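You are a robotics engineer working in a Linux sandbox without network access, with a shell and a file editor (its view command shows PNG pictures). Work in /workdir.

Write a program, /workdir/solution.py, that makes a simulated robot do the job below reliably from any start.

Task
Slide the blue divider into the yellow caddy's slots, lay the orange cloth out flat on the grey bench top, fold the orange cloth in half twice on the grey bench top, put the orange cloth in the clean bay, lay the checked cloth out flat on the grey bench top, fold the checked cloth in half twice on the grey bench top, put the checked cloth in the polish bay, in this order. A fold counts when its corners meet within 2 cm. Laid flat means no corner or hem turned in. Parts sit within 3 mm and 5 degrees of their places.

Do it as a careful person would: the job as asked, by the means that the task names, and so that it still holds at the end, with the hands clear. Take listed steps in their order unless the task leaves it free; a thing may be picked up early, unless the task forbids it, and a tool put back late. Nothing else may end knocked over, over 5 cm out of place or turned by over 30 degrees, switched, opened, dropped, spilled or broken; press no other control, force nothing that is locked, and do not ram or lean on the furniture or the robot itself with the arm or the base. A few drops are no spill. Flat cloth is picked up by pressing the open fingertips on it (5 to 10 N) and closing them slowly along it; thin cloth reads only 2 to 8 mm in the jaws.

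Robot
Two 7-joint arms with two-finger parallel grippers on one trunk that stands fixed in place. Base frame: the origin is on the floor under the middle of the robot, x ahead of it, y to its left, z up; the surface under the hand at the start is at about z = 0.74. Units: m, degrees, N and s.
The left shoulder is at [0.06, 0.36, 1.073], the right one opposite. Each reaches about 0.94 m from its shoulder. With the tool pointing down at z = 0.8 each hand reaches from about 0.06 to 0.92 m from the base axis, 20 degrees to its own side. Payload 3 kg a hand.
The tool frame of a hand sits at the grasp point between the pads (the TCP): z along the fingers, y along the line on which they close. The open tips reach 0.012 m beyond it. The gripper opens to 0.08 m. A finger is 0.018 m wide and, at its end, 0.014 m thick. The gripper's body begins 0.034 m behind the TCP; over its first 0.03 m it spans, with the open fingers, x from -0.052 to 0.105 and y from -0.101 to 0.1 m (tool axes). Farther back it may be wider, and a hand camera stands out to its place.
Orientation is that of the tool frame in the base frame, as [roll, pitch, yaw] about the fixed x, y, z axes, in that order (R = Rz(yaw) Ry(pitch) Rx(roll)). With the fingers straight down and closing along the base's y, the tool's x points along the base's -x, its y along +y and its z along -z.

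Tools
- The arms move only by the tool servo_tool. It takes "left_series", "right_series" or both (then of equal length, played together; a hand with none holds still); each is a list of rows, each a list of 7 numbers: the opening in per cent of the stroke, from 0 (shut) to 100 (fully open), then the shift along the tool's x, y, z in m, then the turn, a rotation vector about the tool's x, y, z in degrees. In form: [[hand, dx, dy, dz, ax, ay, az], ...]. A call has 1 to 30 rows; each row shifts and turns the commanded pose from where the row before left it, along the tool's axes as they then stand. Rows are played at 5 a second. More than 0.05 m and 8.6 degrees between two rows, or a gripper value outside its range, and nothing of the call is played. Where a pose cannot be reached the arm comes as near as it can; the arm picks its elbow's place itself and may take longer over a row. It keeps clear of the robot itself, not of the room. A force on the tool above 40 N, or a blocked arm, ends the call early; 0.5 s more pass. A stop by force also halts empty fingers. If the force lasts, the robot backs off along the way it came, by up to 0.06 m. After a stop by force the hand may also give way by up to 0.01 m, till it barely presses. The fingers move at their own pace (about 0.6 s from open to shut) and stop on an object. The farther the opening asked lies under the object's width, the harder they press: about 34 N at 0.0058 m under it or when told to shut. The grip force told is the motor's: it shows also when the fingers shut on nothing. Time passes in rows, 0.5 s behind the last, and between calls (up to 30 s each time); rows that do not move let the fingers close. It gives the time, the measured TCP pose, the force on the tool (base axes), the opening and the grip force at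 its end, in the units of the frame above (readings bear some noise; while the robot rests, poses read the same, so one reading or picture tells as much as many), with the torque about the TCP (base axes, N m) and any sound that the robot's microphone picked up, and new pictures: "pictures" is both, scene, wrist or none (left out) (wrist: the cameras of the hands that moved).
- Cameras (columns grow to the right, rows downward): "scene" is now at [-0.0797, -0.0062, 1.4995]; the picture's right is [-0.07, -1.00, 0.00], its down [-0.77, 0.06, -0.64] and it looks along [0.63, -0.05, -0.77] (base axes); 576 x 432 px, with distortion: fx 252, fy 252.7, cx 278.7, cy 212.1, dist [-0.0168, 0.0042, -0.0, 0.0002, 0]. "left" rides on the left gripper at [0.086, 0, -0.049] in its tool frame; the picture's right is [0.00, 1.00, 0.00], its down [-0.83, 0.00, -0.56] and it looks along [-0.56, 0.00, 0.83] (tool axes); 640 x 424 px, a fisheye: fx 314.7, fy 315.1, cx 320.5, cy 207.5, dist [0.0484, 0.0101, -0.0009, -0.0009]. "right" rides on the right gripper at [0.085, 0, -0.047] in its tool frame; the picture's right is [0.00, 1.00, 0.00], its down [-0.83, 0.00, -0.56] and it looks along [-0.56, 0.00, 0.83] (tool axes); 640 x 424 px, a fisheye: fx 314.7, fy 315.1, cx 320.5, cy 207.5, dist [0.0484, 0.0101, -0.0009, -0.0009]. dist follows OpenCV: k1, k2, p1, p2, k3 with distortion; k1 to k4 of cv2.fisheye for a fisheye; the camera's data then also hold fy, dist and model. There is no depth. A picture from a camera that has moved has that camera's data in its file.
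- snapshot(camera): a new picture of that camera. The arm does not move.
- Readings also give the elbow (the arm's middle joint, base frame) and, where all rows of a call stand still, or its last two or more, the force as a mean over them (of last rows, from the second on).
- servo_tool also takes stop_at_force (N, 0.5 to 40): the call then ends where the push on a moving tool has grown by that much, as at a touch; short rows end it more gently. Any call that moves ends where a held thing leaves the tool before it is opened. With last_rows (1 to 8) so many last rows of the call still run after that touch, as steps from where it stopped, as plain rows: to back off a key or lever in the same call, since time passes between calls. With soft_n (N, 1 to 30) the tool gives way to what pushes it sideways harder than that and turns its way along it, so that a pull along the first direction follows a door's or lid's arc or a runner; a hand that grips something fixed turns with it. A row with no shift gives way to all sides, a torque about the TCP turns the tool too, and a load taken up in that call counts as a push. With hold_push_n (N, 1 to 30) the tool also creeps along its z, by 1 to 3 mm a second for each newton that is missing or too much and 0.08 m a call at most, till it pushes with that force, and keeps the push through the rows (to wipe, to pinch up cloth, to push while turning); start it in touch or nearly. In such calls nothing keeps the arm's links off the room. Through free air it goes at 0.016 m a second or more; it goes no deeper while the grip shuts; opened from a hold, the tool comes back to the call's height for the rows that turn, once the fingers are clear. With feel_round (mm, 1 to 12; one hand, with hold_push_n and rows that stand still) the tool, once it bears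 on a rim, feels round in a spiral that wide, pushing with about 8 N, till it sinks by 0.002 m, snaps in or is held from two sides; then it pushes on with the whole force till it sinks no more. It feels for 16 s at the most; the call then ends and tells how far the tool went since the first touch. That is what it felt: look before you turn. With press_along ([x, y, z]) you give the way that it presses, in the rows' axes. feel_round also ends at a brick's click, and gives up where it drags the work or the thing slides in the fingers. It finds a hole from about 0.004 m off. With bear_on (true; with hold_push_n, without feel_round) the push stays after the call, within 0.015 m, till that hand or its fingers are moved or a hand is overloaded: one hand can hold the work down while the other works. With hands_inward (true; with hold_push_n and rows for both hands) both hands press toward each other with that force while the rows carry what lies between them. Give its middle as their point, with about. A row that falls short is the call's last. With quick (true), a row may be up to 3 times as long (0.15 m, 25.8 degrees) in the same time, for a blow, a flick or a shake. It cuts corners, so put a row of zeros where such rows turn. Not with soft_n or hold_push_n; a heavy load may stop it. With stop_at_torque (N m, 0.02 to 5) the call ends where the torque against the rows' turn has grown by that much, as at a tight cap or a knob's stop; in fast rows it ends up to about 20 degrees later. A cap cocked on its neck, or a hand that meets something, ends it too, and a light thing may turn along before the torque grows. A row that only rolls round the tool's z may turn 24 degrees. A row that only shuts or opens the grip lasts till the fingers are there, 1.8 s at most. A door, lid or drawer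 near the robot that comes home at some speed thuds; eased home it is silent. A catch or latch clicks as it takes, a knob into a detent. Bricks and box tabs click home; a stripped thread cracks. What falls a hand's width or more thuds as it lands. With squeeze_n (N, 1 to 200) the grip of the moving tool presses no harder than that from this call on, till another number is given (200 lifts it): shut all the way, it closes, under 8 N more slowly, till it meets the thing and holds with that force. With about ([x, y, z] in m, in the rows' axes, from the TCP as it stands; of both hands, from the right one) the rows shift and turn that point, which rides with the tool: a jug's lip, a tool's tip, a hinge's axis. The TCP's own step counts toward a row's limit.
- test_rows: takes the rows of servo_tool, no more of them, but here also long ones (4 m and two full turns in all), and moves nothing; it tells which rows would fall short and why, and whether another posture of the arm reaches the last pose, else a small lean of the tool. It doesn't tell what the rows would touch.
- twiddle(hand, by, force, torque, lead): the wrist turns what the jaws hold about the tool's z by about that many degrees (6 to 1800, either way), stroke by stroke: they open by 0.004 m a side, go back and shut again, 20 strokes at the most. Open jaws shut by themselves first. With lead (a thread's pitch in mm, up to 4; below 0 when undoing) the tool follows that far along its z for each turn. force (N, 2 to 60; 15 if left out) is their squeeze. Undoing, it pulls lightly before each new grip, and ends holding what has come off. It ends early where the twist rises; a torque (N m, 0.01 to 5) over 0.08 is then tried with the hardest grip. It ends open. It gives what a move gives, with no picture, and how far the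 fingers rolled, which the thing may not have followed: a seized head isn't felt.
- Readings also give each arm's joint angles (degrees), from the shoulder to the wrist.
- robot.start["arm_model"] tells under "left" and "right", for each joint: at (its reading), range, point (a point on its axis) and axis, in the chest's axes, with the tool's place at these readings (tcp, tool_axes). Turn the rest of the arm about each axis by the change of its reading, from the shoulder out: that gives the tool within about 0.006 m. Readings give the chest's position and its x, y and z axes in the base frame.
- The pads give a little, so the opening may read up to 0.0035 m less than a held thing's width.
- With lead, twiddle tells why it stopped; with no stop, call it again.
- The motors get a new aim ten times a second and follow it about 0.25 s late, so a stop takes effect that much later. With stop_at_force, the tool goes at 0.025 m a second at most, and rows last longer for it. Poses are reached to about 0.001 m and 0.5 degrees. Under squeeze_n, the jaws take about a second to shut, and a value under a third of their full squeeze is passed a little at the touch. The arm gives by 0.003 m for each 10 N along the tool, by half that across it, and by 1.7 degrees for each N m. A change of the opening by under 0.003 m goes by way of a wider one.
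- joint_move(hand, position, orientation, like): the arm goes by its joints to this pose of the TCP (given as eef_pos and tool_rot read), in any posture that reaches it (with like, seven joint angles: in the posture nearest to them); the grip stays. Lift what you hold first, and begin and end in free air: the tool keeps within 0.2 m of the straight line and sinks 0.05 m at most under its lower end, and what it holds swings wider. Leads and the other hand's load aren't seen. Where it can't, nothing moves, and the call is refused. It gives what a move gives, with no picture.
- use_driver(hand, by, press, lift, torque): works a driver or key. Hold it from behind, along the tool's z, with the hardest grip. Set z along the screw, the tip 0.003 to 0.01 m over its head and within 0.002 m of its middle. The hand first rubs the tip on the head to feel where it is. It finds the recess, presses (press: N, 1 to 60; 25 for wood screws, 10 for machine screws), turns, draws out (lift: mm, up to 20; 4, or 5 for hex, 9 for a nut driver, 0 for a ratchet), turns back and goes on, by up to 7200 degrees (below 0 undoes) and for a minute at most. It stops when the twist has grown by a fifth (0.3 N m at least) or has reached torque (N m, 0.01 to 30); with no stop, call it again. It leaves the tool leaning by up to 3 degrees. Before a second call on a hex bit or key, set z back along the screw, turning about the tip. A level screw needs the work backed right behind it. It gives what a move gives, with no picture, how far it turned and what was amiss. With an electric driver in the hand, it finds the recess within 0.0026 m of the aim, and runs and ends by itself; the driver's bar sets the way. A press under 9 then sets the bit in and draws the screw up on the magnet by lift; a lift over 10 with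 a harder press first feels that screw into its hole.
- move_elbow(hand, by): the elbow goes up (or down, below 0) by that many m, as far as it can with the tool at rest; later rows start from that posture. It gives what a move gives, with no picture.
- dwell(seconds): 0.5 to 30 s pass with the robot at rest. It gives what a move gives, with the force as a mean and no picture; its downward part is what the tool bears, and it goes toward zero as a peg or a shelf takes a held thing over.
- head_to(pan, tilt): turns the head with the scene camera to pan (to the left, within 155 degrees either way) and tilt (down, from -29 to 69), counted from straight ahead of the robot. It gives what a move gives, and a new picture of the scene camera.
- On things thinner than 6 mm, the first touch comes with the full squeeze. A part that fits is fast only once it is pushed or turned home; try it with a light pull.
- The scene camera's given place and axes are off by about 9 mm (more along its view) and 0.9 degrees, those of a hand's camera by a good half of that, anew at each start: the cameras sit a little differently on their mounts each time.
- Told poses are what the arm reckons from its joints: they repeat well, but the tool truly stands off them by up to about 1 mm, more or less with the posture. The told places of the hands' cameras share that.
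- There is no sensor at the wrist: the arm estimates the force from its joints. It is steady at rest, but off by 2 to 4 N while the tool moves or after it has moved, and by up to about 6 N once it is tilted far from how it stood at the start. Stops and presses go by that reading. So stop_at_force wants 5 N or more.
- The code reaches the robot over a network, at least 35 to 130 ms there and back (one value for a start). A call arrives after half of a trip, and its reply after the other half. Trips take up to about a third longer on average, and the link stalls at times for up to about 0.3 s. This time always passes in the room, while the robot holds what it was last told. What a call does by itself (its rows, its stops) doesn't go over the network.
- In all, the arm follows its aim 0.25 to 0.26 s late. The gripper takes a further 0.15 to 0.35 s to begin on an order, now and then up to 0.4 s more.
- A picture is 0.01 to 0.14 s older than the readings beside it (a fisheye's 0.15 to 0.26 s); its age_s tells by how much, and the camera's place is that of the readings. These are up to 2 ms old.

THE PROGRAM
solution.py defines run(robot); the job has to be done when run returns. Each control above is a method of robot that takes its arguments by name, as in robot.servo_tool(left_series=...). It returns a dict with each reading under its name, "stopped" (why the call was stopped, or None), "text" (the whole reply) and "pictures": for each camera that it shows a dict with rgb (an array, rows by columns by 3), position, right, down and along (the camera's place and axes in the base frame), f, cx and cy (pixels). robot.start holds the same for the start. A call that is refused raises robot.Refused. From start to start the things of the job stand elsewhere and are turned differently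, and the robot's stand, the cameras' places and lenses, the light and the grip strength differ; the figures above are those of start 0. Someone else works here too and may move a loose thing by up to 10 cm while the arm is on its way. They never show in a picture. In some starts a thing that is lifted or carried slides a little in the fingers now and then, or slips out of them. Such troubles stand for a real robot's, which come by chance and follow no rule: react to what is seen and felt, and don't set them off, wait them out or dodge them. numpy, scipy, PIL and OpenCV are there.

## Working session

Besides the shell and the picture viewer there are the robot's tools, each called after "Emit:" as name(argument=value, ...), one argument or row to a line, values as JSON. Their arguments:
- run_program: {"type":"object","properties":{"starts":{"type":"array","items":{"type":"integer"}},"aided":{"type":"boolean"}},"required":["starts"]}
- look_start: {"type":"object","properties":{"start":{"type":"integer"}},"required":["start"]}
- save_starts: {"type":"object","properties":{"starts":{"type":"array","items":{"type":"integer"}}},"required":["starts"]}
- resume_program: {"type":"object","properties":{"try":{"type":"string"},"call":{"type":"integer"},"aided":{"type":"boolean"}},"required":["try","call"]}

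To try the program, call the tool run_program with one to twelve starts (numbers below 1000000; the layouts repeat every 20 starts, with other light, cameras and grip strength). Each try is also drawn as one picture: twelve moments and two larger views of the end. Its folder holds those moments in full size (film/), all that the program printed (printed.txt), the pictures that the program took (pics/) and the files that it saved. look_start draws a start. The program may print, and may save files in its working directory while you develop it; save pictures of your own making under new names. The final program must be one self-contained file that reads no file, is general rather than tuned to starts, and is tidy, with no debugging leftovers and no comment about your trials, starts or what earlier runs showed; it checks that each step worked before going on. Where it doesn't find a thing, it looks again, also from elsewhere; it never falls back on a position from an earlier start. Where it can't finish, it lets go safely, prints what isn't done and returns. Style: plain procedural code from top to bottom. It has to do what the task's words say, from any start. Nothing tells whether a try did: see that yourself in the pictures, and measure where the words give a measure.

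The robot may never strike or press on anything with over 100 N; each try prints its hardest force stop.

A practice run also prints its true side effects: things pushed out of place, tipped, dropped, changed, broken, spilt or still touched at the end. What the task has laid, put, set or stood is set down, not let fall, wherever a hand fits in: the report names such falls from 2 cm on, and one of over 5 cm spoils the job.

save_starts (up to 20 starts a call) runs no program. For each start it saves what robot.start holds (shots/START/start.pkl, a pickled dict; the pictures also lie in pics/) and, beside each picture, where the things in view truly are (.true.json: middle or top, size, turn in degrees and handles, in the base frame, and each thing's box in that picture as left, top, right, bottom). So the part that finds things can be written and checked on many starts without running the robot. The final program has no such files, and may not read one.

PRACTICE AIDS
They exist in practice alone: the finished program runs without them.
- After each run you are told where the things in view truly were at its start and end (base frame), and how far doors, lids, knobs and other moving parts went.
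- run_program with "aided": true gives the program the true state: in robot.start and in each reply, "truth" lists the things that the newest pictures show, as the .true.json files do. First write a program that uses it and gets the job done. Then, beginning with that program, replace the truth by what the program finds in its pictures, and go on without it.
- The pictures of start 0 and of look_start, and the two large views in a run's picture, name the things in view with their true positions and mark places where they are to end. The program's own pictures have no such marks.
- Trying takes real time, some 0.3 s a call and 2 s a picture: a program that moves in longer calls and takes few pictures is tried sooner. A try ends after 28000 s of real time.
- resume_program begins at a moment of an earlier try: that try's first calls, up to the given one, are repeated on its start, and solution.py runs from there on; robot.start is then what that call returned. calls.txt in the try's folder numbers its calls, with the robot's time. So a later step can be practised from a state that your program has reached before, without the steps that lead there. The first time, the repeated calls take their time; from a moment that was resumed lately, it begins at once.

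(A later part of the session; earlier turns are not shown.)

```bash
cd /workdir; ls; wc -l src/* dev/*.py; cat src/10_motion.py
```

```text
__pycache__
build.sh
dev
pics
runs
shots
solution.py
src
start0
view
   155 src/10_motion.py
   292 src/20_vision.py
   143 src/30_divider.py
   421 src/40_cloth.py
    24 src/90_run.py
    65 dev/aid.py
   140 dev/base.py
    32 dev/e1.py
    34 dev/e2.py
    33 dev/e3.py
    88 dev/e4.py
    31 dev/fake.py
    26 dev/mont.py
   350 dev/old_40_cloth.py
    38 dev/t_cal.py
    17 dev/t_col.py
    19 dev/t_div.py
    21 dev/t_div2.py
    40 dev/t_geo.py
     9 dev/t_grid.py
    45 dev/t_held.py
    13 dev/t_lab.py
    10 dev/t_off.py
    22 dev/t_res.py
    38 dev/t_tips.py
    13 dev/t_zoom.py
    21 dev/tools.py
    73 dev/vis.py
   125 dev/x7.py
    42 dev/x8.py
    34 dev/x9.py
  2414 total
import cv2
import numpy as np
from scipy.optimize import least_squares
from scipy.spatial.transform import Rotation

# Measures of the bench, the parts and the hands (m).
BENCH = 0.74
FLOOR = BENCH + 0.004
CADDY = np.array([0.3793, 0.1995, 0.054])
LABEL = np.array([0.0402, 0.12, 0.0])
BAY = 0.095
DIVIDER = np.array([0.189, 0.004, 0.067])
OFF_MIDDLE = 0.022
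CLOTH = {"orange": 0.274, "checked": 0.274}
TIP = 0.012
STROKE = 0.08
LENS = np.array([0.086, 0.0, -0.049])
SHOULDER = {"left": np.array([0.06, 0.36]), "right": np.array([0.06, -0.36])}
MID_HEADING = {"left": -55.0, "right": 55.0}
HANDS = ("left", "right")

# What is known of the robot and the room during a run.
W = {}


# ---------------------------------------------------------------- moving
# A pose is [x, y, z, heading, lean, roll]. With no lean or roll the fingers point
# down, close across the heading, and the hand's camera looks along the heading.

def unit(v):
    return v / np.linalg.norm(v)


def bearing(v):
    return np.degrees(np.arctan2(v[1], v[0]))


def toward(heading):
    return np.array([np.cos(np.radians(heading)), np.sin(np.radians(heading))])


def wrap(angle, middle, span=360.0):
    return (angle - middle + span / 2) % span - span / 2 + middle


def spin(heading):
    return Rotation.from_euler("z", heading, degrees=True).as_matrix()


def tool_axes(p):
    return Rotation.from_euler("ZYX", [p[3], -p[4], p[5]], degrees=True).as_matrix() * [-1, 1, -1]


def pose(hand):
    axes = Rotation.from_euler("xyz", W["now"][hand + "_tool_rot"], degrees=True).as_matrix()
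    heading, pitch, roll = Rotation.from_matrix(axes * [-1, 1, -1]).as_euler("ZYX", degrees=True)
    return np.array([*W["now"][hand + "_eef_pos"], wrap(heading, MID_HEADING[hand]), -pitch, roll])


def above(xy, height, heading, lean=0.0, roll=0.0):
    """The pose with the fingertips this high over the bench."""
    return np.array([xy[0], xy[1], BENCH + TIP + height, heading, lean, roll])


def lens_at(x, y, z, heading, lean=-24.0):
    """The pose that brings the hand's camera to this place."""
    p = np.array([x, y, z, heading, lean, 0.0])
    p[:3] -= tool_axes(p) @ LENS
    return p


def raised(p, by):
    return p + [0, 0, by, 0, 0, 0]


def play(paths, openings=None, **options):
    """Plays up to 30 poses a hand, one to a row. With no openings for the rows, those in W["opening"] hold."""
    for hand, path in paths.items():
        last, rows = pose(hand), []
        for i, p in enumerate(path):
            if openings is not None:
                W["opening"][hand] = float(openings[i])
            axes = tool_axes(last)
            turn = Rotation.from_matrix(axes.T @ tool_axes(p)).as_rotvec(degrees=True)
            rows.append([100 * W["opening"][hand] / STROKE, *(axes.T @ (p[:3] - last[:3])).tolist(), *turn.tolist()])
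            last = p
        options[hand + "_series"] = rows
    W["now"] = W["robot"].servo_tool(**options)
    return W["now"]["stopped"]


def move(ways, step=0.045, rest=0, **options):
    """Takes each hand through its poses, the hands in step. True if all arrive."""
    ways = {hand: np.atleast_2d(way) for hand, way in ways.items()}
    paths = {hand: [pose(hand)] for hand in ways}
    for i in range(max(len(way) for way in ways.values())):
        legs = {hand: way[min(i, len(way) - 1)] - paths[hand][-1] for hand, way in ways.items()}
        count = max(max(np.linalg.norm(d[:3]) / step, np.abs(d[3:]).sum() / 8.4) for d in legs.values())
        count = max(1, int(np.ceil(count)))
        for hand, d in legs.items():
            paths[hand] += [paths[hand][-1] + d * (k + 1) / count for k in range(count)]
    paths = {hand: path[1:] + path[-1:] * rest for hand, path in paths.items()}
    for first in range(0, len(paths[next(iter(paths))]), 30):
        part = {hand: path[first:first + 30] for hand, path in paths.items()}
        stopped = play(part, **options)
        off = [np.abs(pose(hand) - path[-1]) for hand, path in part.items()]
        if stopped or max(max(d[:3].max() / 0.008, d[3:].max() / 4) for d in off) > 1:
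            if not (stopped and "as much as" in stopped): log("   SHORT", np.round(off, 3).tolist(), W["now"]["text"].split("\n")[-1][:250])  #DEV
            return False
    return True


def grip(hands, opening, rows=1, **options):
    """Sets the opening of these hands, which stand still."""
    for hand in hands:
        W["opening"][hand] = opening
    return play({hand: [pose(hand)] * rows for hand in hands}, **options)


def width(hand):
    return W["now"][hand + "_grip_width"]


def straighten(hand):
    """Swings the elbow back over the line from the shoulder to the hand, away from the wall."""
    p, q = pose(hand), W["now"][hand + "_joint angles"]
    aim = bearing(p[:2] - SHOULDER[hand])
    like = [aim, q[1], 0.0, q[3], 0.0, q[5], aim - p[3]]
    log("   straighten", hand, q)  #DEV
    try:
        W["now"] = W["robot"].joint_move(hand=hand, position=p[:3].tolist(), orientation=W["now"][hand + "_tool_rot"], like=[float(a) for a in like])
    except W["robot"].Refused:
        log("   REFUSED")  #DEV
        pass


def travel(goals, height=0.10, **options):
    """Brings free hands to their goals, the fingertips at least this high on the way."""
    ways, level = {}, BENCH + TIP + height
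    for hand, goal in goals.items():
        if abs(W["now"][hand + "_joint angles"][2]) > {"left": 40, "right": 12}[hand]:
            move({hand: raised(pose(hand), max(0, level - pose(hand)[2]))})
            straighten(hand)
        way = np.atleast_2d(goal)
        start = pose(hand)
        ways[hand] = [raised(start, max(0, level - start[2])), raised(way[0], max(0, level - way[0][2])), *way]
    return move(ways, **options)


def resting(hand):
    """Where a hand waits, out of the other's way."""
    y = W["caddy"][1]
    return above([0.50, y + 0.02], 0.20, -70) if hand == "left" else above([0.54, y - 0.52], 0.22, 45)
```

```bash
cd /workdir; cat src/40_cloth.py
```

```text
# ---------------------------------------------------------------- cloths in pictures

def cloth_in(picture, name):
    """The cloth's outline on the bench as points 4 mm apart, and whether all of it shows."""
    cell, x0, y0 = 0.002, W["front"] - 0.02, W["wall"] + 0.004
    view, clear = top_view(picture, (x0, x0 + 0.70), (y0, W["caddy"][1] + 0.25), BENCH + 0.003, cell)
    tone = cv2.GaussianBlur(balanced(view), (0, 0), 0.6)
    red, green, blue = np.moveaxis(tone / (tone.mean(2, keepdims=True) + 0.03), 2, 0)
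    orange = (red - green > 0.42) & (green > 0.9 * blue)
    if name == "orange":
        mask = orange & (green < 0.66 * red)
    else:
        squares = clear & (green - red > 0.10) & (green - blue > 0.06)
        foreign = grown(orange | (green - blue > 0.45) | (blue - green > 0.2), 3)
        mask = (green - blue > 0.045) & grown(squares, 16) & ~foreign
    mask = cv2.morphologyEx((mask & clear).astype(np.uint8), cv2.MORPH_OPEN, np.ones((3, 3), np.uint8))
    parts = blobs(mask, 600)
    if not parts:
        return None, False
    part = filled(parts[0])
    rim = rim_of(part)[:, ::-1] * cell + [x0, y0]
    rim = np.mean([np.roll(rim, k, 0) for k in (-1, 0, 1)], axis=0)
    run = np.concatenate([[0], np.cumsum(np.linalg.norm(np.diff(rim, axis=0), axis=1))])
    even = np.arange(0, run[-1], 0.004)
    return np.column_stack([np.interp(even, run, rim[:, k]) for k in (0, 1)]), not (grown(part, 3) & ~clear).any()


def area_of(outline):
    return cv2.contourArea(outline.astype(np.float32))


def centre_of(outline):
    m = cv2.moments(outline.astype(np.float32))
    return np.array([m["m10"], m["m01"]]) / m["m00"]


def depth_in(outline, points):
    """How far each point lies inside the outline."""
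    ring = outline.astype(np.float32)
    return np.array([cv2.pointPolygonTest(ring, (float(x), float(y)), True) for x, y in points])


def look_at(name):
    """The cloth's outline, seen from above by the right hand; None if it is nowhere to be seen."""
    W["opening"].update(left=STROKE, right=STROKE)
    middle = np.array([W["front"] + 0.22, W["caddy"][1] - 0.37])
    places = [middle + d for d in ([0, 0], [0.15, -0.12], [0.15, 0.15], [-0.05, 0.28])]
    spot, outline = W["seen"].get(name, middle), None
    for _ in range(6):
        spot = np.clip(spot, [0.46, W["wall"] + 0.24], [0.70, W["caddy"][1] - 0.20])
        travel({"left": resting("left"), "right": lens_at(*spot, 1.2, 0)}, rest=2)
        W["picture"] = photo("right")
        outline, whole = cloth_in(W["picture"], name)
        if outline is None:
            if not places:
                return None
            spot = places.pop(0)
            continue
        W["seen"][name] = spot = (outline.min(0) + outline.max(0)) / 2
        if whole:
            break
    snapshot_log(name, outline)  #DEV
    return outline


def rectangle_around(outline, size):
    """The corners of the rectangle of this size whose sides run along most of the outline.

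    They come as far left, far right, near right, near left; size is (along x, along y).
    """
    best = (-np.inf, None)
    for heading in np.arange(-45, 45, 1.0):
        axes = spin(heading)[:2, :2]
        points = outline @ axes
        low, high = np.percentile(points, [3, 97], axis=0)
        options = np.array([low + size / 2, (low + high) / 2, high - size / 2])
        for middle in ([a, b] for a in options[:, 0] for b in options[:, 1]):
            outside = (np.abs(points - middle) - size / 2).max(1)
            score = np.exp(-(outside / 0.006) ** 2).sum() - (outside > 0.012).sum()
            if score > best[0]:
                best = (score, (middle + np.array([[1, 1], [1, -1], [-1, -1], [-1, 1]]) * size / 2) @ axes.T)
    return best[1]


def nearest(outline, points):
    return outline[np.linalg.norm(outline[None] - points[:, None], axis=2).argmin(1)]


def own_corners(outline, corners):
    """The outline's points that stand out farthest toward the rectangle's corners."""
    outward = corners - corners.mean(0)
    return outline[(outward @ outline.T).argmax(1)]


def shortfall(outline, corners):
    """How far the outline stays from the rectangle at its corners, and at worst along its sides."""
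    sides = np.vstack([a + np.linspace(0.1, 0.9, 17)[:, None] * (b - a) for a, b in zip(corners, np.roll(corners, -1, 0))])
    return np.linalg.norm(nearest(outline, corners) - corners, axis=1), np.linalg.norm(nearest(outline, sides) - sides, axis=1).max()


def tips_of(outline, trail):
    """The outline's tips, each with a guess (0 to 1) whether it is a corner of the cloth.

    What hung lowest is a corner, so the tips that lie farthest along the trail of the last laying count most.
    """
    before, after = np.roll(outline, 6, 0) - outline, np.roll(outline, -6, 0) - outline
    angle = np.abs(wrap(bearing(before.T) - bearing(after.T), 0))
    hull = cv2.convexHull(outline.astype(np.float32))[:, 0]
    sharpest = angle <= np.min([np.roll(angle, k) for k in range(-5, 6)], axis=0)
    tips = []
    for i in np.flatnonzero(sharpest & (angle < 155) & (depth_in(hull, outline) < 0.008)):
        likely = 0.45 * np.clip((130 - angle[i]) / 35, 0, 1)
        if trail is not None:
            likely += 0.55 * np.clip(1 - ((outline - outline[i]) @ trail).max() / 0.10, 0, 1)
        tips.append((outline[i], likely))
    return tips


# ---------------------------------------------------------------- handling cloth
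# A hold is (place, heading, lean); holds come in a dict by hand.

def free_at(hand, xy, heading, lean=0.0):
    """Whether the hand reaches the bench there, clear of the wall and the caddy."""
    reach = np.linalg.norm(xy - 0.2 * np.sin(np.radians(lean)) * toward(heading) - SHOULDER[hand])
    if not 0.30 < reach < 0.78 or abs(heading - MID_HEADING[hand]) > 125 or xy[0] < W["front"] + 0.025:
        return False
    body = [[a, b] for a in (-0.12, -0.03, 0.052) for b in (-0.10, -0.05, 0, 0.05, 0.10) if a > -0.1 or abs(b) < 0.06]
    body = xy + np.array(body) @ spin(heading)[:2, :2].T
    from_caddy = np.abs((body - W["caddy"][:2]) @ spin(W["caddy"][2])[:2, :2]) - CADDY[:2] / 2
    return body[:, 1].min() > W["wall"] + 0.015 and from_caddy.max(1).min() > 0.003


def lean_for(gap):
    """How far the left hand leans to keep its wrist off the right one's, with the fingers this far apart."""
    return np.degrees(np.arcsin(np.clip((0.21 - gap) / 0.2, 0, 1)))


def spot_near(outline, tip, heading, opening):
    """The place nearest to a tip of the cloth at which both open fingertips stand on it."""
    grid = tip + np.mgrid[-0.045:0.046:0.003, -0.045:0.046:0.003].reshape(2, -1).T
    finger = (opening / 2 + 0.007) * toward(heading + 90)
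    lack = 4 * (V["side"] - depth_in(outline, grid)).clip(0) + sum(V["both"] * (V["flap"] - depth_in(outline, grid + s * finger)).clip(0) for s in (-1, 1))
    return grid[np.argmin(np.linalg.norm(grid - tip, axis=1) + lack)]


def pair_holds(left, right):
    """Holds for both hands at these places, the fingers closing across the line between them; None if out of reach."""
    heading, gap = bearing(right - left), np.linalg.norm(right - left)
    holds = {"left": (left, heading, lean_for(gap)), "right": (right, heading + 180, 0.0)}
    fine = gap > 0.125 and -150 < heading < -30 and left[1] - right[1] > 0.10
    return holds if fine and all(free_at(hand, *holds[hand]) for hand in HANDS) else None


def tip_holds(outline, a, b):
    left, right = (a, b) if a[1] > b[1] else (b, a)
    return pair_holds(*(spot_near(outline, tip, bearing(right - left), V["opening"]) for tip in (left, right)))


def held(hands):
    return all(width(hand) > 0.0006 for hand in hands)


def pinch(holds, opening, push=8):
    """Presses the open fingertips on the cloth and closes them along it. True if each hand has some."""
    for hand in holds:
        W["opening"][hand] = opening
    ways = {hand: [above(xy, height, *turn) for height in (0.08, 0.025)] for hand, (xy, *turn) in holds.items()}
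    if not travel({hand: ways.get(hand, resting(hand)) for hand in HANDS}, height=0.08):
        return False
    empty = list(holds)
    for wider in (0.0, 0.012):
        for hand in empty:
            W["opening"][hand] = min(opening + wider, STROKE)
        move({hand: above(holds[hand][0], 0.007, *holds[hand][1:]) for hand in empty}, step=0.009, rest=3 if wider else 0)
        grip(empty, min(opening + wider, STROKE), rows=4, hold_push_n=push)
        say("touch", empty)  #DEV
        grip(empty, 0.0, rows=2, hold_push_n=push, squeeze_n=V["squeeze"])
        say("pinch", empty)  #DEV
        empty = [hand for hand in holds if not held([hand])]
        if not empty:
            return True
        move({hand: raised(pose(hand), 0.01) for hand in empty})
    let_go(holds)
    return False


def let_go(hands, opening=0.035):
    grip(hands, opening)
    move({hand: raised(pose(hand), 0.05) for hand in hands}, step=0.02)


def unpinch(hands, way):
    """Presses the pinched place down and draws its pleat out as the fingers open."""
    grip(hands, 0.0, rows=3, hold_push_n=V["press"])
    say("pressed", hands)  #DEV
    if V["pics"]: photo("right")  #DEV
    steps = np.arange(1, 10) / 9
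    paths = {hand: [pose(hand) + [*(t * V["draw"] * way), 0, 0, 0, 0] for t in steps] for hand in hands}
    play(paths, np.minimum(1, steps * 1.5) * (V["opening"] + V["more"]), hold_push_n=V["press"])
    say("drawn", hands)  #DEV
    if V["pics"]: photo("right")  #DEV
    move({hand: raised(pose(hand), 0.04) for hand in hands}, step=0.015)


def lay(holds, start, end, length, tilt=0.0):
    """Lays down cloth that hangs this long, the holds counted from a point that goes from start to end.

    The hands sink slowly at first, so that the cloth's foot is brushed backward and does not turn under.
    With tilt the fingers point back at first, which makes for a longer run.
    """
    way, ways = unit(end - start), {}
    past = 1 + V["back"] / np.linalg.norm(end - start)
    course = [(0, length + 0.02), (0.35, 0.82 * length), (0.65, 0.55 * length), (0.9, 0.25 * length), (past, 0.028), (1, 0.006)]
    for hand, (offset, heading, lean) in holds.items():
        roll = -tilt * way @ toward(heading + 90)
        ways[hand] = [above(start + t * (end - start) + offset, height, heading, lean, roll * max(0, 1 - t / 0.9)) for t, height in course]
    ready = move({hand: [raised(ways[hand][0], 0.015), ways[hand][0]] for hand in holds}, rest=2)
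    say("hung", holds)  #DEV
    if V["pics"]: cl(W["name"], "hang")  #DEV
    laid = move({hand: ways[hand][1:] for hand in holds}, step=V["speed"])
    if not laid:
        move({hand: above(pose(hand)[:2], 0.01, *holds[hand][1:]) for hand in holds}, step=0.02, stop_at_force=15)
    return ready and laid and held(holds)


def limit_x(hand, y, reach):
    """The x at which a hand at this y is so far from its shoulder."""
    return SHOULDER[hand][0] + np.sqrt(reach ** 2 - (y - SHOULDER[hand][1]) ** 2)


def abreast(gap):
    """Holds for both hands side by side, counted from the left one."""
    return {"left": (np.zeros(2), -90.0, lean_for(gap)), "right": (np.array([0, -gap]), 90.0, 0.0)}


def lift(holds, at, height):
    """Lifts what the hands have pinched and brings them to these holds, counted from a point."""
    return move({hand: [raised(pose(hand), min(height, 0.10)), above(at + offset, height, *turn)] for hand, (offset, *turn) in holds.items()}, step=0.035)


def spread(name, holds, centre, length):
    """Lifts the cloth with both hands, draws it taut and lays it down again. Gives the direction in which it trails."""
    if not pinch(holds, V["opening"]):
        return None
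    left, right = holds["left"][0], holds["right"][0]
    lead = np.array([-np.sign(toward(holds["left"][1] + 90) @ (centre - left)), 0])
    gap, y = np.linalg.norm(left - right), W["caddy"][1] - 0.235
    if lift(abreast(gap), np.array([0.56, y]), length) and held(HANDS):
        move({"right": above([0.56, y - max(gap, 0.35)], length, 90)}, step=0.004, stop_at_force=6)
        gap = y - pose("right")[1] - 0.003
        say("taut %.3f" % gap)  #DEV
    near, far = max(limit_x("right", y - gap, 0.34), W["front"] + 0.06), min(limit_x("left", y, 0.765), 0.72)
    start, end = (limit_x("right", y - gap, 0.40) - 0.13, far) if lead[0] > 0 else (min(far + 0.11, near + 0.46), near)
    if lay(abreast(gap), np.array([start, y]), np.array([end, y]), length, 40):
        unpinch(HANDS, lead)
    else:
        let_go(HANDS)
    W["seen"][name] = np.array([end, y - gap / 2]) - 0.11 * lead
    return -lead


def draw_out(name, outline, tips):
    """Lets the cloth hang from one of its tips and draws it out on the bench. Gives the direction in which it trails."""
    centre = centre_of(outline)
    for tip in tips:
        across = bearing(centre - tip)
        for heading in sorted((wrap(across + turn, 55) for turn in (0, 180, 90, -90)), key=lambda h: abs(h - 20)):
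            spot = spot_near(outline, tip, heading, V["opening"])
            if free_at("right", spot, heading):
                log("draw", np.round(spot, 3), round(heading))  #DEV
                if not pinch({"right": (spot, heading, 0.0)}, V["opening"] + 0.005):
                    return None
                holds, start, end = {"right": (np.zeros(2), 0.0, 0.0)}, np.array([0.55, W["wall"] + 0.14]), np.array([0.55, W["caddy"][1] - 0.215])
                lift(holds, (spot + start) / 2, 0.30)
                lay(holds, start, end, 0.35)
                let_go(["right"])
                W["seen"][name] = end - [0, 0.15]
                return unit(start - end)
    return None


def clear_away(name):
    """Moves this cloth to the far right, out of the space in which the other one is folded."""
    goal = np.array([0.77, W["wall"] + 0.10])
    for _ in range(3):
        outline = look_at(name)
        if outline is None or not ((outline[:, 0] < 0.78) & (outline[:, 1] > W["wall"] + 0.25)).any():
            return
        spot = np.clip(centre_of(outline), [0, W["wall"] + 0.125], [0.81, 1])
        if pinch({"right": (spot, 0.0, 0.0)}, 0.06):
            move({"right": [above(spot, 0.19, 0), above(goal, 0.19, -80), above(goal, 0.035, -80)]})
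            let_go(["right"])
            W["seen"][name] = goal


def best_holds(outline, side, trail, doubt):
    """Holds at the two tips that are most likely the ends of one hem; with doubt, chance has a part in the choice."""
    tips, pairs = tips_of(outline, trail), []
    for i, (a, likely_a) in enumerate(tips):
        for b, likely_b in tips[:i]:
            apart, beside = np.linalg.norm(a - b), (outline - a) @ toward(bearing(b - a) + 90)
            score = likely_a + likely_b + 5 * min(apart, side) - 15 * max(0, apart - side - 0.015) - 12 * min(beside.max(), -beside.min())
            pairs.append((score + doubt * W["chance"].normal(), a, b))
    for score, a, b in sorted(pairs, key=lambda pair: -pair[0])[:6]:
        holds = tip_holds(outline, a, b) if score > 0.9 else None
        if holds:
            log("pair score %.2f" % score, np.round(a, 3), np.round(b, 3), "off true", off_true([a, b]))  #DEV
            return holds
    return None


def hem_holds(outline, corners, lacking):
    """Holds at the hem of a nearly flat cloth whose corners lie best."""
    tips = own_corners(outline, corners)
    for i in sorted(range(4), key=lambda i: lacking[i] + lacking[i - 1]):
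        holds = tip_holds(outline, tips[i], tips[i - 1])
        if holds:
            log("hem", (i - 1) % 4, i)  #DEV
            return holds
    return None


def crease_holds(corners):
    """Holds for both hands at the middles of the left and the right hem."""
    left, right = (corners[0] + corners[3]) / 2, (corners[1] + corners[2]) / 2
    return pair_holds(left + 0.018 * unit(right - left), right + 0.018 * unit(left - right))


def lay_flat(name):
    """Spreads the cloth until it lies flat where both hands can fold it. Gives its corners."""
    side, trail, best, stalled = CLOTH[name], None, 0.0, 0
    for turn in range(V["rounds"] + 1):
        outline = look_at(name)
        if outline is None:
            return None
        corners = rectangle_around(outline, np.full(2, side))
        at_corners, at_sides = shortfall(outline, corners)
        share = area_of(outline) / side ** 2
        log("state", name, turn, "share %.2f" % share, "corners", np.round(at_corners * 1000), "sides %.0f" % (at_sides * 1000), "true", off_true(corners), "open", truth(name + " cloth")["lies_open"])  #DEV
        if at_corners.max() < V["flat"] and at_sides < 0.011 and share > 0.94 and crease_holds(corners) and again():
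            return corners
        if turn == V["rounds"] or late():  #DEV
            return corners if share > 0.88 and crease_holds(corners) else None  #DEV
        stalled = 0 if share > best + 0.03 else stalled + 1
        best = max(best, share)
        vary(share)  #DEV
        if share > 0.8:
            holds = hem_holds(outline, corners, at_corners + 0.005 * W["chance"].random(4))
        else:
            holds = best_holds(outline, side, trail, 0.2 * stalled) if stalled < 4 else None
        if holds:
            trail = spread(name, holds, centre_of(outline), 0.25 if share > 0.8 else 0.30)
        else:
            tips = sorted(tips_of(outline, trail), key=lambda tip: -tip[1] + 0.3 * W["chance"].normal())
            trail, best, stalled = draw_out(name, outline, [tip for tip, _ in tips]), 0.0, 0
    return None


def fold_first(name, corners):
    """Lifts the flat cloth along its middle, so that it hangs in two halves, and lays it down. Gives its corners."""
    side, holds = CLOTH[name], crease_holds(corners)
    if not pinch(holds, 0.05):
        return None
    gap, y = np.linalg.norm(holds["left"][0] - holds["right"][0]), W["caddy"][1] - 0.235
    end = max(limit_x("right", y - gap, 0.38), W["front"] + 0.10)
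    move({hand: raised(pose(hand), side / 2) for hand in HANDS}, step=0.02)
    lay(abreast(gap), np.array([end + 0.22, y]), np.array([end, y]), side / 2 - 0.012)
    let_go(HANDS, 0.03)
    W["seen"][name] = np.array([end + side / 4, y - gap / 2])
    return folded(name, np.array([side / 2, side]))


def folded(name, size):
    """The corners of the cloth if it lies as a rectangle of this size."""
    outline = look_at(name)
    if outline is None:
        return None
    corners = rectangle_around(outline, size)
    at_corners, at_sides = shortfall(outline, corners)
    log("FOLDED", np.round(size, 2), "corners", np.round(at_corners * 1000), "sides %.0f" % (at_sides * 1000), "rect", np.round(cv2.minAreaRect(outline.astype(np.float32))[1], 3), "PAIRS", pairs(name))  #DEV
    return corners if at_corners.max() < 0.025 and depth_in(corners, outline).min() > -0.025 else None


def fold_second(name, corners):
    """Lifts the halved cloth across its middle and lays it down. Gives its corners."""
    side, way = CLOTH[name], unit(corners[0] - corners[1])
    vary2()  #DEV
    middle = corners.mean(0) + V["toward hems"] * unit(corners[0] - corners[3])
    if not pinch({"right": (middle, bearing(way) - 90, 0.0)}, V["opening2"], V["push2"]):
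        return None
    photo("right"); cl(name, "gathered")  #DEV
    end = np.array([0.52, W["caddy"][1] - 0.26])
    move({"right": raised(pose("right"), side / 2)}, step=0.02)
    V["pics"] = True  #DEV
    lay({"right": (np.zeros(2), 0.0, 0.0)}, end - [0, 0.21], end, side / 2 - V["opening2"] / 2 + 0.012)
    let_go(["right"], 0.03)
    W["seen"][name] = end - [0, side / 4]
    return folded(name, np.full(2, side / 2))


def stow(name, bay, corners):
    """Takes the folded cloth by its crease and lays it into its bay."""
    way = unit(corners[0] - corners[1])
    spot = (corners[0] + corners[3]) / 2 - V["inset3"] * way
    if not pinch({"left": (spot, bearing(way) - 90, 0.0)}, 0.06):
        return False
    photo("left")  #DEV
    heading, length, along = W["caddy"][2], CLOTH[name] / 2 - 0.02, W["bay"][bay]
    move({"left": [raised(pose("left"), length + 0.08), above(in_caddy(along, -0.07), length + 0.08, heading)]}, step=0.03, rest=2)
    cl(name, "hang")  #DEV
    course = [(-0.07, length + 0.015), (-0.02, 0.78 * length), (0.025, 0.5 * length), (0.05, 0.03)]
    move({"left": [above(in_caddy(along, across), height, heading) for across, height in course]}, step=0.015)
    say("in bay", ["left"])  #DEV
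    grip(["left"], 0.03)
    move({"left": raised(pose("left"), 0.10)}, step=0.02)
    W["opening"]["left"] = STROKE
    travel({"left": lens_at(*in_caddy(along), 1.08, 0)}, rest=2)
    photo("left"); cl(name, "stowed"); log("STOWED", pairs(name))  #DEV
    return True
```

```bash
cd /workdir; cat src/20_vision.py
```

```text
# ---------------------------------------------------------------- seeing

def photo(camera):
    return W["robot"].snapshot(camera=camera)["pictures"][camera] | {"name": camera}


def placed(picture, mount=None):
    """The camera's place and axes, corrected for how it sits on its mount (mm, degrees)."""
    mount = W["mount"][picture["name"]] if mount is None else mount
    axes = np.stack([picture["right"], picture["down"], picture["along"]], 1)
    return picture["position"] + axes @ mount[:3] / 1000, axes @ Rotation.from_rotvec(mount[3:], degrees=True).as_matrix()


def bend(picture, angle):
    """How far from the picture's middle, in focal lengths, a ray at this angle to the axis shows."""
    k = picture["dist"]
    if picture["model"] == "fisheye":
        return angle * np.polyval([k[3], k[2], k[1], k[0], 1], angle ** 2)
    slope = np.tan(np.minimum(angle, 1.1))
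    return slope * np.polyval([k[4], k[1], k[0], 1], slope ** 2)


def project(picture, points):
    eye, axes = placed(picture)
    d = (points - eye) @ axes
    across = np.linalg.norm(d[..., :2], axis=-1) + 1e-9
    flat = d[..., :2] * (bend(picture, np.arctan2(across, d[..., 2])) / across)[..., None]
    return flat * [picture["f"], picture["fy"]] + [picture["cx"], picture["cy"]]


def sights(picture, pixels):
    """Unit rays through these pixels, in the camera's axes."""
    flat = (pixels - [picture["cx"], picture["cy"]]) / [picture["f"], picture["fy"]]
    radius = np.linalg.norm(flat, axis=-1) + 1e-9
    angles = np.linspace(0, 1.5, 1500)
    angle = np.interp(radius, bend(picture, angles), angles)
    return np.column_stack([flat * (np.sin(angle) / radius)[:, None], np.cos(angle)])


def on_level(picture, rays, z):
    eye, axes = placed(picture)
    d = rays @ axes.T
    return eye[:2] + d[:, :2] * ((z - eye[2]) / np.minimum(d[:, 2], -1e-3))[:, None]


def balanced(rgb):
    """The colours as floats, scaled so that the prevailing grey is 1 in each of them."""
    some = rgb[::4, ::4].reshape(-1, 3).astype(np.float32)
    total = some.sum(1, keepdims=True)
    grey = some[(np.abs(some / total.clip(1) - 1 / 3).max(1) < 0.12) & (total[:, 0] > 90)]
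    return cv2.GaussianBlur(rgb / (np.median(grey, axis=0) if len(grey) else np.float32(100)), (0, 0), 0.7)


def blobs(mask, least):
    """The connected parts of a mask with at least so many pixels, the largest first."""
    count, labels, stats, _ = cv2.connectedComponentsWithStats(mask.astype(np.uint8))
    areas = stats[:, cv2.CC_STAT_AREA]
    return [labels == i for i in sorted(range(1, count), key=lambda i: -areas[i]) if areas[i] >= least]


def rim_of(mask):
    rims, _ = cv2.findContours(mask.astype(np.uint8), cv2.RETR_EXTERNAL, cv2.CHAIN_APPROX_NONE)
    return max(rims, key=len)[:, 0]


def filled(mask):
    return cv2.fillPoly(np.zeros(mask.shape, np.uint8), [rim_of(mask)], 1) > 0


def grown(mask, by):
    return cv2.dilate(mask.astype(np.uint8), cv2.getStructuringElement(cv2.MORPH_ELLIPSE, (2 * by + 1,) * 2)) > 0


def sample(image, pixels):
    pixels = pixels.astype(np.float32)
    return cv2.remap(np.ascontiguousarray(image, np.float32), pixels[..., 0], pixels[..., 1], cv2.INTER_LINEAR)


def edge_sights(picture, mask, tone, count):
    """Rays along the mask's rim, through the places where the tone changes most steeply."""
    rim = rim_of(mask).astype(float)
    along = np.roll(rim, -3, 0) - np.roll(rim, 3, 0)
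    out = along[:, ::-1] * [-1, 1] / np.linalg.norm(along, axis=1, keepdims=True).clip(1e-6)
    inside = np.flatnonzero(((rim > 4) & (rim < np.array(mask.shape[::-1]) - 5)).all(1))
    pick = inside[::max(1, len(inside) // count)]
    if len(pick) < 10:
        return np.zeros((0, 3))
    offsets = np.arange(-3, 3.01, 0.25)
    across = sample(tone, rim[pick, None] + offsets[:, None] * out[pick, None])
    fall = (np.diff(across, axis=1) * (across[:, -1:] - across[:, :1])).sum(2)
    fall = (fall - 0.4 * fall.max(1, keepdims=True)).clip(0) + 1e-9
    return sights(picture, rim[pick] + (fall @ (offsets[1:] - 0.125) / fall.sum(1))[:, None] * out[pick])


def middle_of(picture, mask, z):
    return on_level(picture, sights(picture, np.column_stack([columns, rows])[::5]), z).mean(0)


def top_view(picture, x_range, y_range, z, cell):
    """The picture laid on a level plane: rows run along x, columns along y. Also where it shows that plane."""
    x, y = np.meshgrid(np.arange(*x_range, cell), np.arange(*y_range, cell), indexing="ij")
    pixels = project(picture, np.stack([x, y, np.full_like(x, z)], -1))
    clear = np.zeros(picture["rgb"].shape[:2], np.float32)
    clear[3:-3, 3:-3] = 1
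    if picture["model"] == "fisheye":
        # The hand's own open fingers and palm.
        for side in (-1, 1):
            finger = np.array([[70, 70], [185, 70], [280, 160], [330, 160], [330, 260], [70, 260]]) * [side, 1]
            cv2.fillPoly(clear, [(finger + [picture["cx"], picture["cy"]]).astype(np.int32)], 0)
        clear[int(picture["cy"]) + 150:] = 0
    return sample(picture["rgb"], pixels), sample(clear, pixels) > 0.99


# ---------------------------------------------------------------- the caddy and the divider in pictures

def caddy_marks(picture):
    """The caddy's outline and its labels, as (picture, part, rays)."""
    tone = balanced(picture["rgb"])
    value = (tone[..., 0] + tone[..., 1]) / 2 - tone[..., 2]
    yellow = (value > 0.45 * (tone.mean(2) + 0.05)) & (tone[..., 1] > 0.6 * tone[..., 0])
    parts = blobs(yellow, 600)
    if not parts:
        return []
    marks = []
    for part in parts[:2]:
        if part.sum() > 0.3 * parts[0].sum():
            whole = filled(part)
            marks.append((picture, "caddy", edge_sights(picture, whole, tone - tone.mean(2, keepdims=True), 160)))
            labels = blobs(whole & ~yellow & (tone[..., 2] > 0.8) & (tone[..., 0] > 0.8), 200)
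            for label in labels[:2]:
                if label.sum() > 0.2 * labels[0].sum():
                    marks.append((picture, "label", edge_sights(picture, filled(label), tone, 80)))
    return [mark for mark in marks if len(mark[2])]


def divider_marks(picture, near, within):
    """The outline of the blue thing that shows within so many metres of a point."""
    tone = balanced(picture["rgb"])
    blueness = (tone[..., 2] - tone[..., :2].max(2)) / (tone.mean(2) + 0.1)
    for part in blobs(blueness > 0.17, 150):
        middle = middle_of(picture, part, near[2])
        placed_well = within == np.inf or (np.linalg.norm(middle - near[:2]) < within and middle[0] > W["front"])
        if placed_well and np.percentile(blueness[part], 90) > 0.35:
            rays = edge_sights(picture, filled(part), tone - tone.mean(2, keepdims=True), 400)
            return [(picture, "divider", rays)] if len(rays) else []
    return []


def box(middle, axes, size):
    signs = np.array([[a, b, c] for a in (-1, 1) for b in (-1, 1) for c in (-1, 1)])
    return middle + (signs * size / 2) @ axes.T


def caddy_shell():
    """Points that span the caddy's outside, about the middle of its foot: its corners and its foot are rounded."""
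    return np.array([[*((CADDY[:2] / 2 - 0.009 + (0.009 - inset) * toward(angle)) * [a, b]), z]
                     for z, inset in ((0, 0.004), (0.023, 0), (CADDY[2], 0)) for angle in (0, 45, 90) for a in (-1, 1) for b in (-1, 1)])


def misfit(eye, rays, corners):
    """The angle by which each ray passes outside the convex body with these corners."""
    d = corners - eye
    d /= np.linalg.norm(d, axis=1, keepdims=True)
    ahead = unit(d.mean(0))
    side = np.cross(ahead, [0.6, 0.8, 0.0])
    flat = np.column_stack([d @ side, d @ np.cross(ahead, side)]) / (d @ ahead).clip(0.02)[:, None]
    ring = d[cv2.convexHull(flat.astype(np.float32), returnPoints=False)[:, 0]]
    normals = np.cross(ring, np.roll(ring, -1, 0))
    normals /= (np.linalg.norm(normals, axis=1) + 1e-12)[:, None] * np.where(normals @ ahead > 0, -1, 1)[:, None]
    return (rays @ normals.T).max(1)


def fit(marks, mounts=(0,) * 12, caddy=(0,) * 3, divider=(0,) * 6):
    """Fits the hand cameras' mounts, the caddy and the divider to the marks and gives the median misfit in pixels.

    The other arguments tell how far each number is likely to be off (mm, degrees); 0 holds it fixed.
    """
    slack = np.array([*mounts, *caddy, *divider], float)
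    free, shell = slack > 0, caddy_shell()

    def state(values):
        x = np.zeros(len(slack))
        x[free] = values
        middle, axes = W["divider"]
        return {"mount": W["mount"] | {"left": W["mount"]["left"] + x[:6], "right": W["mount"]["right"] + x[6:12]},
                "caddy": W["caddy"] + x[12:15] / [1000, 1000, 1],
                "divider": (middle + axes @ x[15:18] / 1000, axes @ Rotation.from_rotvec(x[18:], degrees=True).as_matrix())}

    def errors(values):
        s = state(values)
        middle, axes = np.array([*s["caddy"][:2], FLOOR]), spin(s["caddy"][2])
        bodies = {"caddy": [middle + [0, 0, BENCH - FLOOR] + shell @ axes.T],
                  "label": [box(middle + end * BAY * axes[:, 0], axes, LABEL) for end in (-1, 1)],
                  "divider": [box(*s["divider"], DIVIDER)]}
        out = []
        for picture, part, rays in marks:
            eye, turn = placed(picture, s["mount"][picture["name"]])
            out.append(picture["f"] * np.min([misfit(eye, rays @ turn.T, body) for body in bodies[part]], axis=0))
        return np.concatenate(out)

    def softened(values, scale):
        e = errors(values)
        return np.concatenate([np.sign(e) * scale * np.sqrt(np.log1p((e / scale) ** 2)), 2 * values / slack[free]])

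    values = np.zeros(free.sum())
    for scale in (10.0, 2.5, 0.7):
        values = least_squares(softened, values, args=(scale,), max_nfev=15, xtol=1e-4, ftol=1e-4).x
    error = np.median(np.abs(errors(values)))
    W.update(state(values))
    return error


def guess_caddy(marks):
    """Takes the caddy's place roughly from its outline in one picture."""
    points = np.vstack([on_level(picture, rays, BENCH + 0.04) for picture, part, rays in marks if part == "caddy"])
    middle, (a, b), angle = cv2.minAreaRect(points.astype(np.float32))
    W["caddy"] = np.array([*middle, wrap(angle if a > b else angle + 90, 0, 180)])


def in_caddy(along, across=0.0):
    """A point given in the caddy's own axes."""
    return W["caddy"][:2] + spin(W["caddy"][2])[:2, :2] @ [along, across]


def word_shape(ink):
    """The inked part of an image at a standard size, fit for correlating."""
    x, y, w, h = cv2.boundingRect((ink > 0.5 * ink.max()).astype(np.uint8))
    shape = cv2.GaussianBlur(cv2.resize(ink[y:y + max(h, 1), x:x + max(w, 1)], (100, 20), interpolation=cv2.INTER_AREA), (0, 0), 1.5)
    return unit(shape - shape.mean() + 1e-9)


def read_labels(pictures):
    """Which end of the caddy each bay is at, from the words on their labels."""
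    words = {bay: word_shape(cv2.putText(np.zeros((100, 400), np.uint8), bay.upper(), (20, 75), cv2.FONT_HERSHEY_SIMPLEX, 2.5, 255, 8).astype(np.float32))
             for bay in ("clean", "polish")}
    vote = 0.0
    for picture in pictures:
        for end in (-1, 1):
            a, b = np.meshgrid(np.linspace(0.017, -0.017, 68), np.linspace(0.056, -0.056, 224), indexing="ij")
            spots = W["caddy"][:2] + np.stack([a + end * BAY, b], -1) @ spin(W["caddy"][2])[:2, :2].T
            grey = sample(picture["rgb"].mean(2), project(picture, np.dstack([spots, np.full_like(a, FLOOR)])))
            seen = word_shape((np.percentile(grey, 75) - grey).clip(0))
            like = {bay: max((word * seen).sum(), (word * seen[::-1, ::-1]).sum()) for bay, word in words.items()}
            vote += end * (like["clean"] - like["polish"])
    log("labels", round(vote, 2))  #DEV
    W["bay"] = {"clean": np.copysign(BAY, vote), "polish": -np.copysign(BAY, vote)}


def find_bench_edges(picture):
    """The bench's front edge and its right edge, behind which a wall stands."""
    x, y = W["caddy"][:2]
    cell = 0.002
    view, clear = top_view(picture, (x - 0.36, x + 0.25), (y - 1.0, y - 0.13), BENCH, cell)
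    shade = np.log(cv2.GaussianBlur(view, (0, 0), 1.0) + 5)
    step = np.where(clear[6:] & clear[:-6], (shade[6:] - shade[:-6]).mean(2), 0)
    front = np.argmax(np.percentile(step[:170, -200:], 30, axis=1)) + 3
    step = np.where(clear[:, 6:] & clear[:, :-6], np.linalg.norm(shade[:, 6:] - shade[:, :-6], axis=2), 0)
    side = np.argmax(np.percentile(step[front + 5:front + 200, :-130], 30, axis=0)) + 3
    W["front"], W["wall"] = x - 0.36 + front * cell, y - 1.0 + side * cell


def survey():
    """Finds the caddy and the bench's edges, and learns from them how the hand cameras sit."""
    marks = caddy_marks(W["robot"].start["pictures"]["scene"] | {"name": "scene"})
    for pan, tilt in ((15, 50), (45, 45), (-30, 45)):
        if not marks:
            W["now"] = W["robot"].head_to(pan=pan, tilt=tilt)
            marks = caddy_marks(photo("scene"))
    if not marks:
        return False
    guess_caddy(marks)
    fit(marks, caddy=(50, 50, 20))
    x, y = W["caddy"][:2]
    tour = [(lens_at(x, y + 0.08, 1.22, 0), lens_at(x - 0.05, y - 0.40, 1.27, 0)),
            (lens_at(x - 0.13, y + 0.10, 1.08, -60, -10), lens_at(x - 0.05, y - 0.36, 1.12, 60, -5)),
            (lens_at(x + 0.08, y + 0.02, 1.03, -90), lens_at(x + 0.05, y - 0.42, 1.00, 100, 10)),
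            (lens_at(x - 0.01, y + 0.01, 1.13, -170), None)]
    pictures = []
    for left, right in tour:
        travel({"left": left, "right": resting("right") if right is None else right}, rest=2)
        pictures += [photo(hand) for hand in (HANDS if right is not None else ["left"])]
    marks = [mark for picture in pictures for mark in caddy_marks(picture)]
    if not marks:
        return False
    error = fit(marks, mounts=(6, 6, 6, 0.6, 0.6, 0.6) * 2, caddy=(50, 50, 20))
    find_bench_edges(pictures[1])
    read_labels(pictures[::2])
    log("survey", round(error, 2), np.round(W["caddy"], 4), "true", truth("yellow wiper caddy")["centre"], "front %.3f wall %.3f" % (W["front"], W["wall"]), W["bay"], np.round(W["mount"]["left"], 1), np.round(W["mount"]["right"], 1))  #DEV
    return error < 1.5
```

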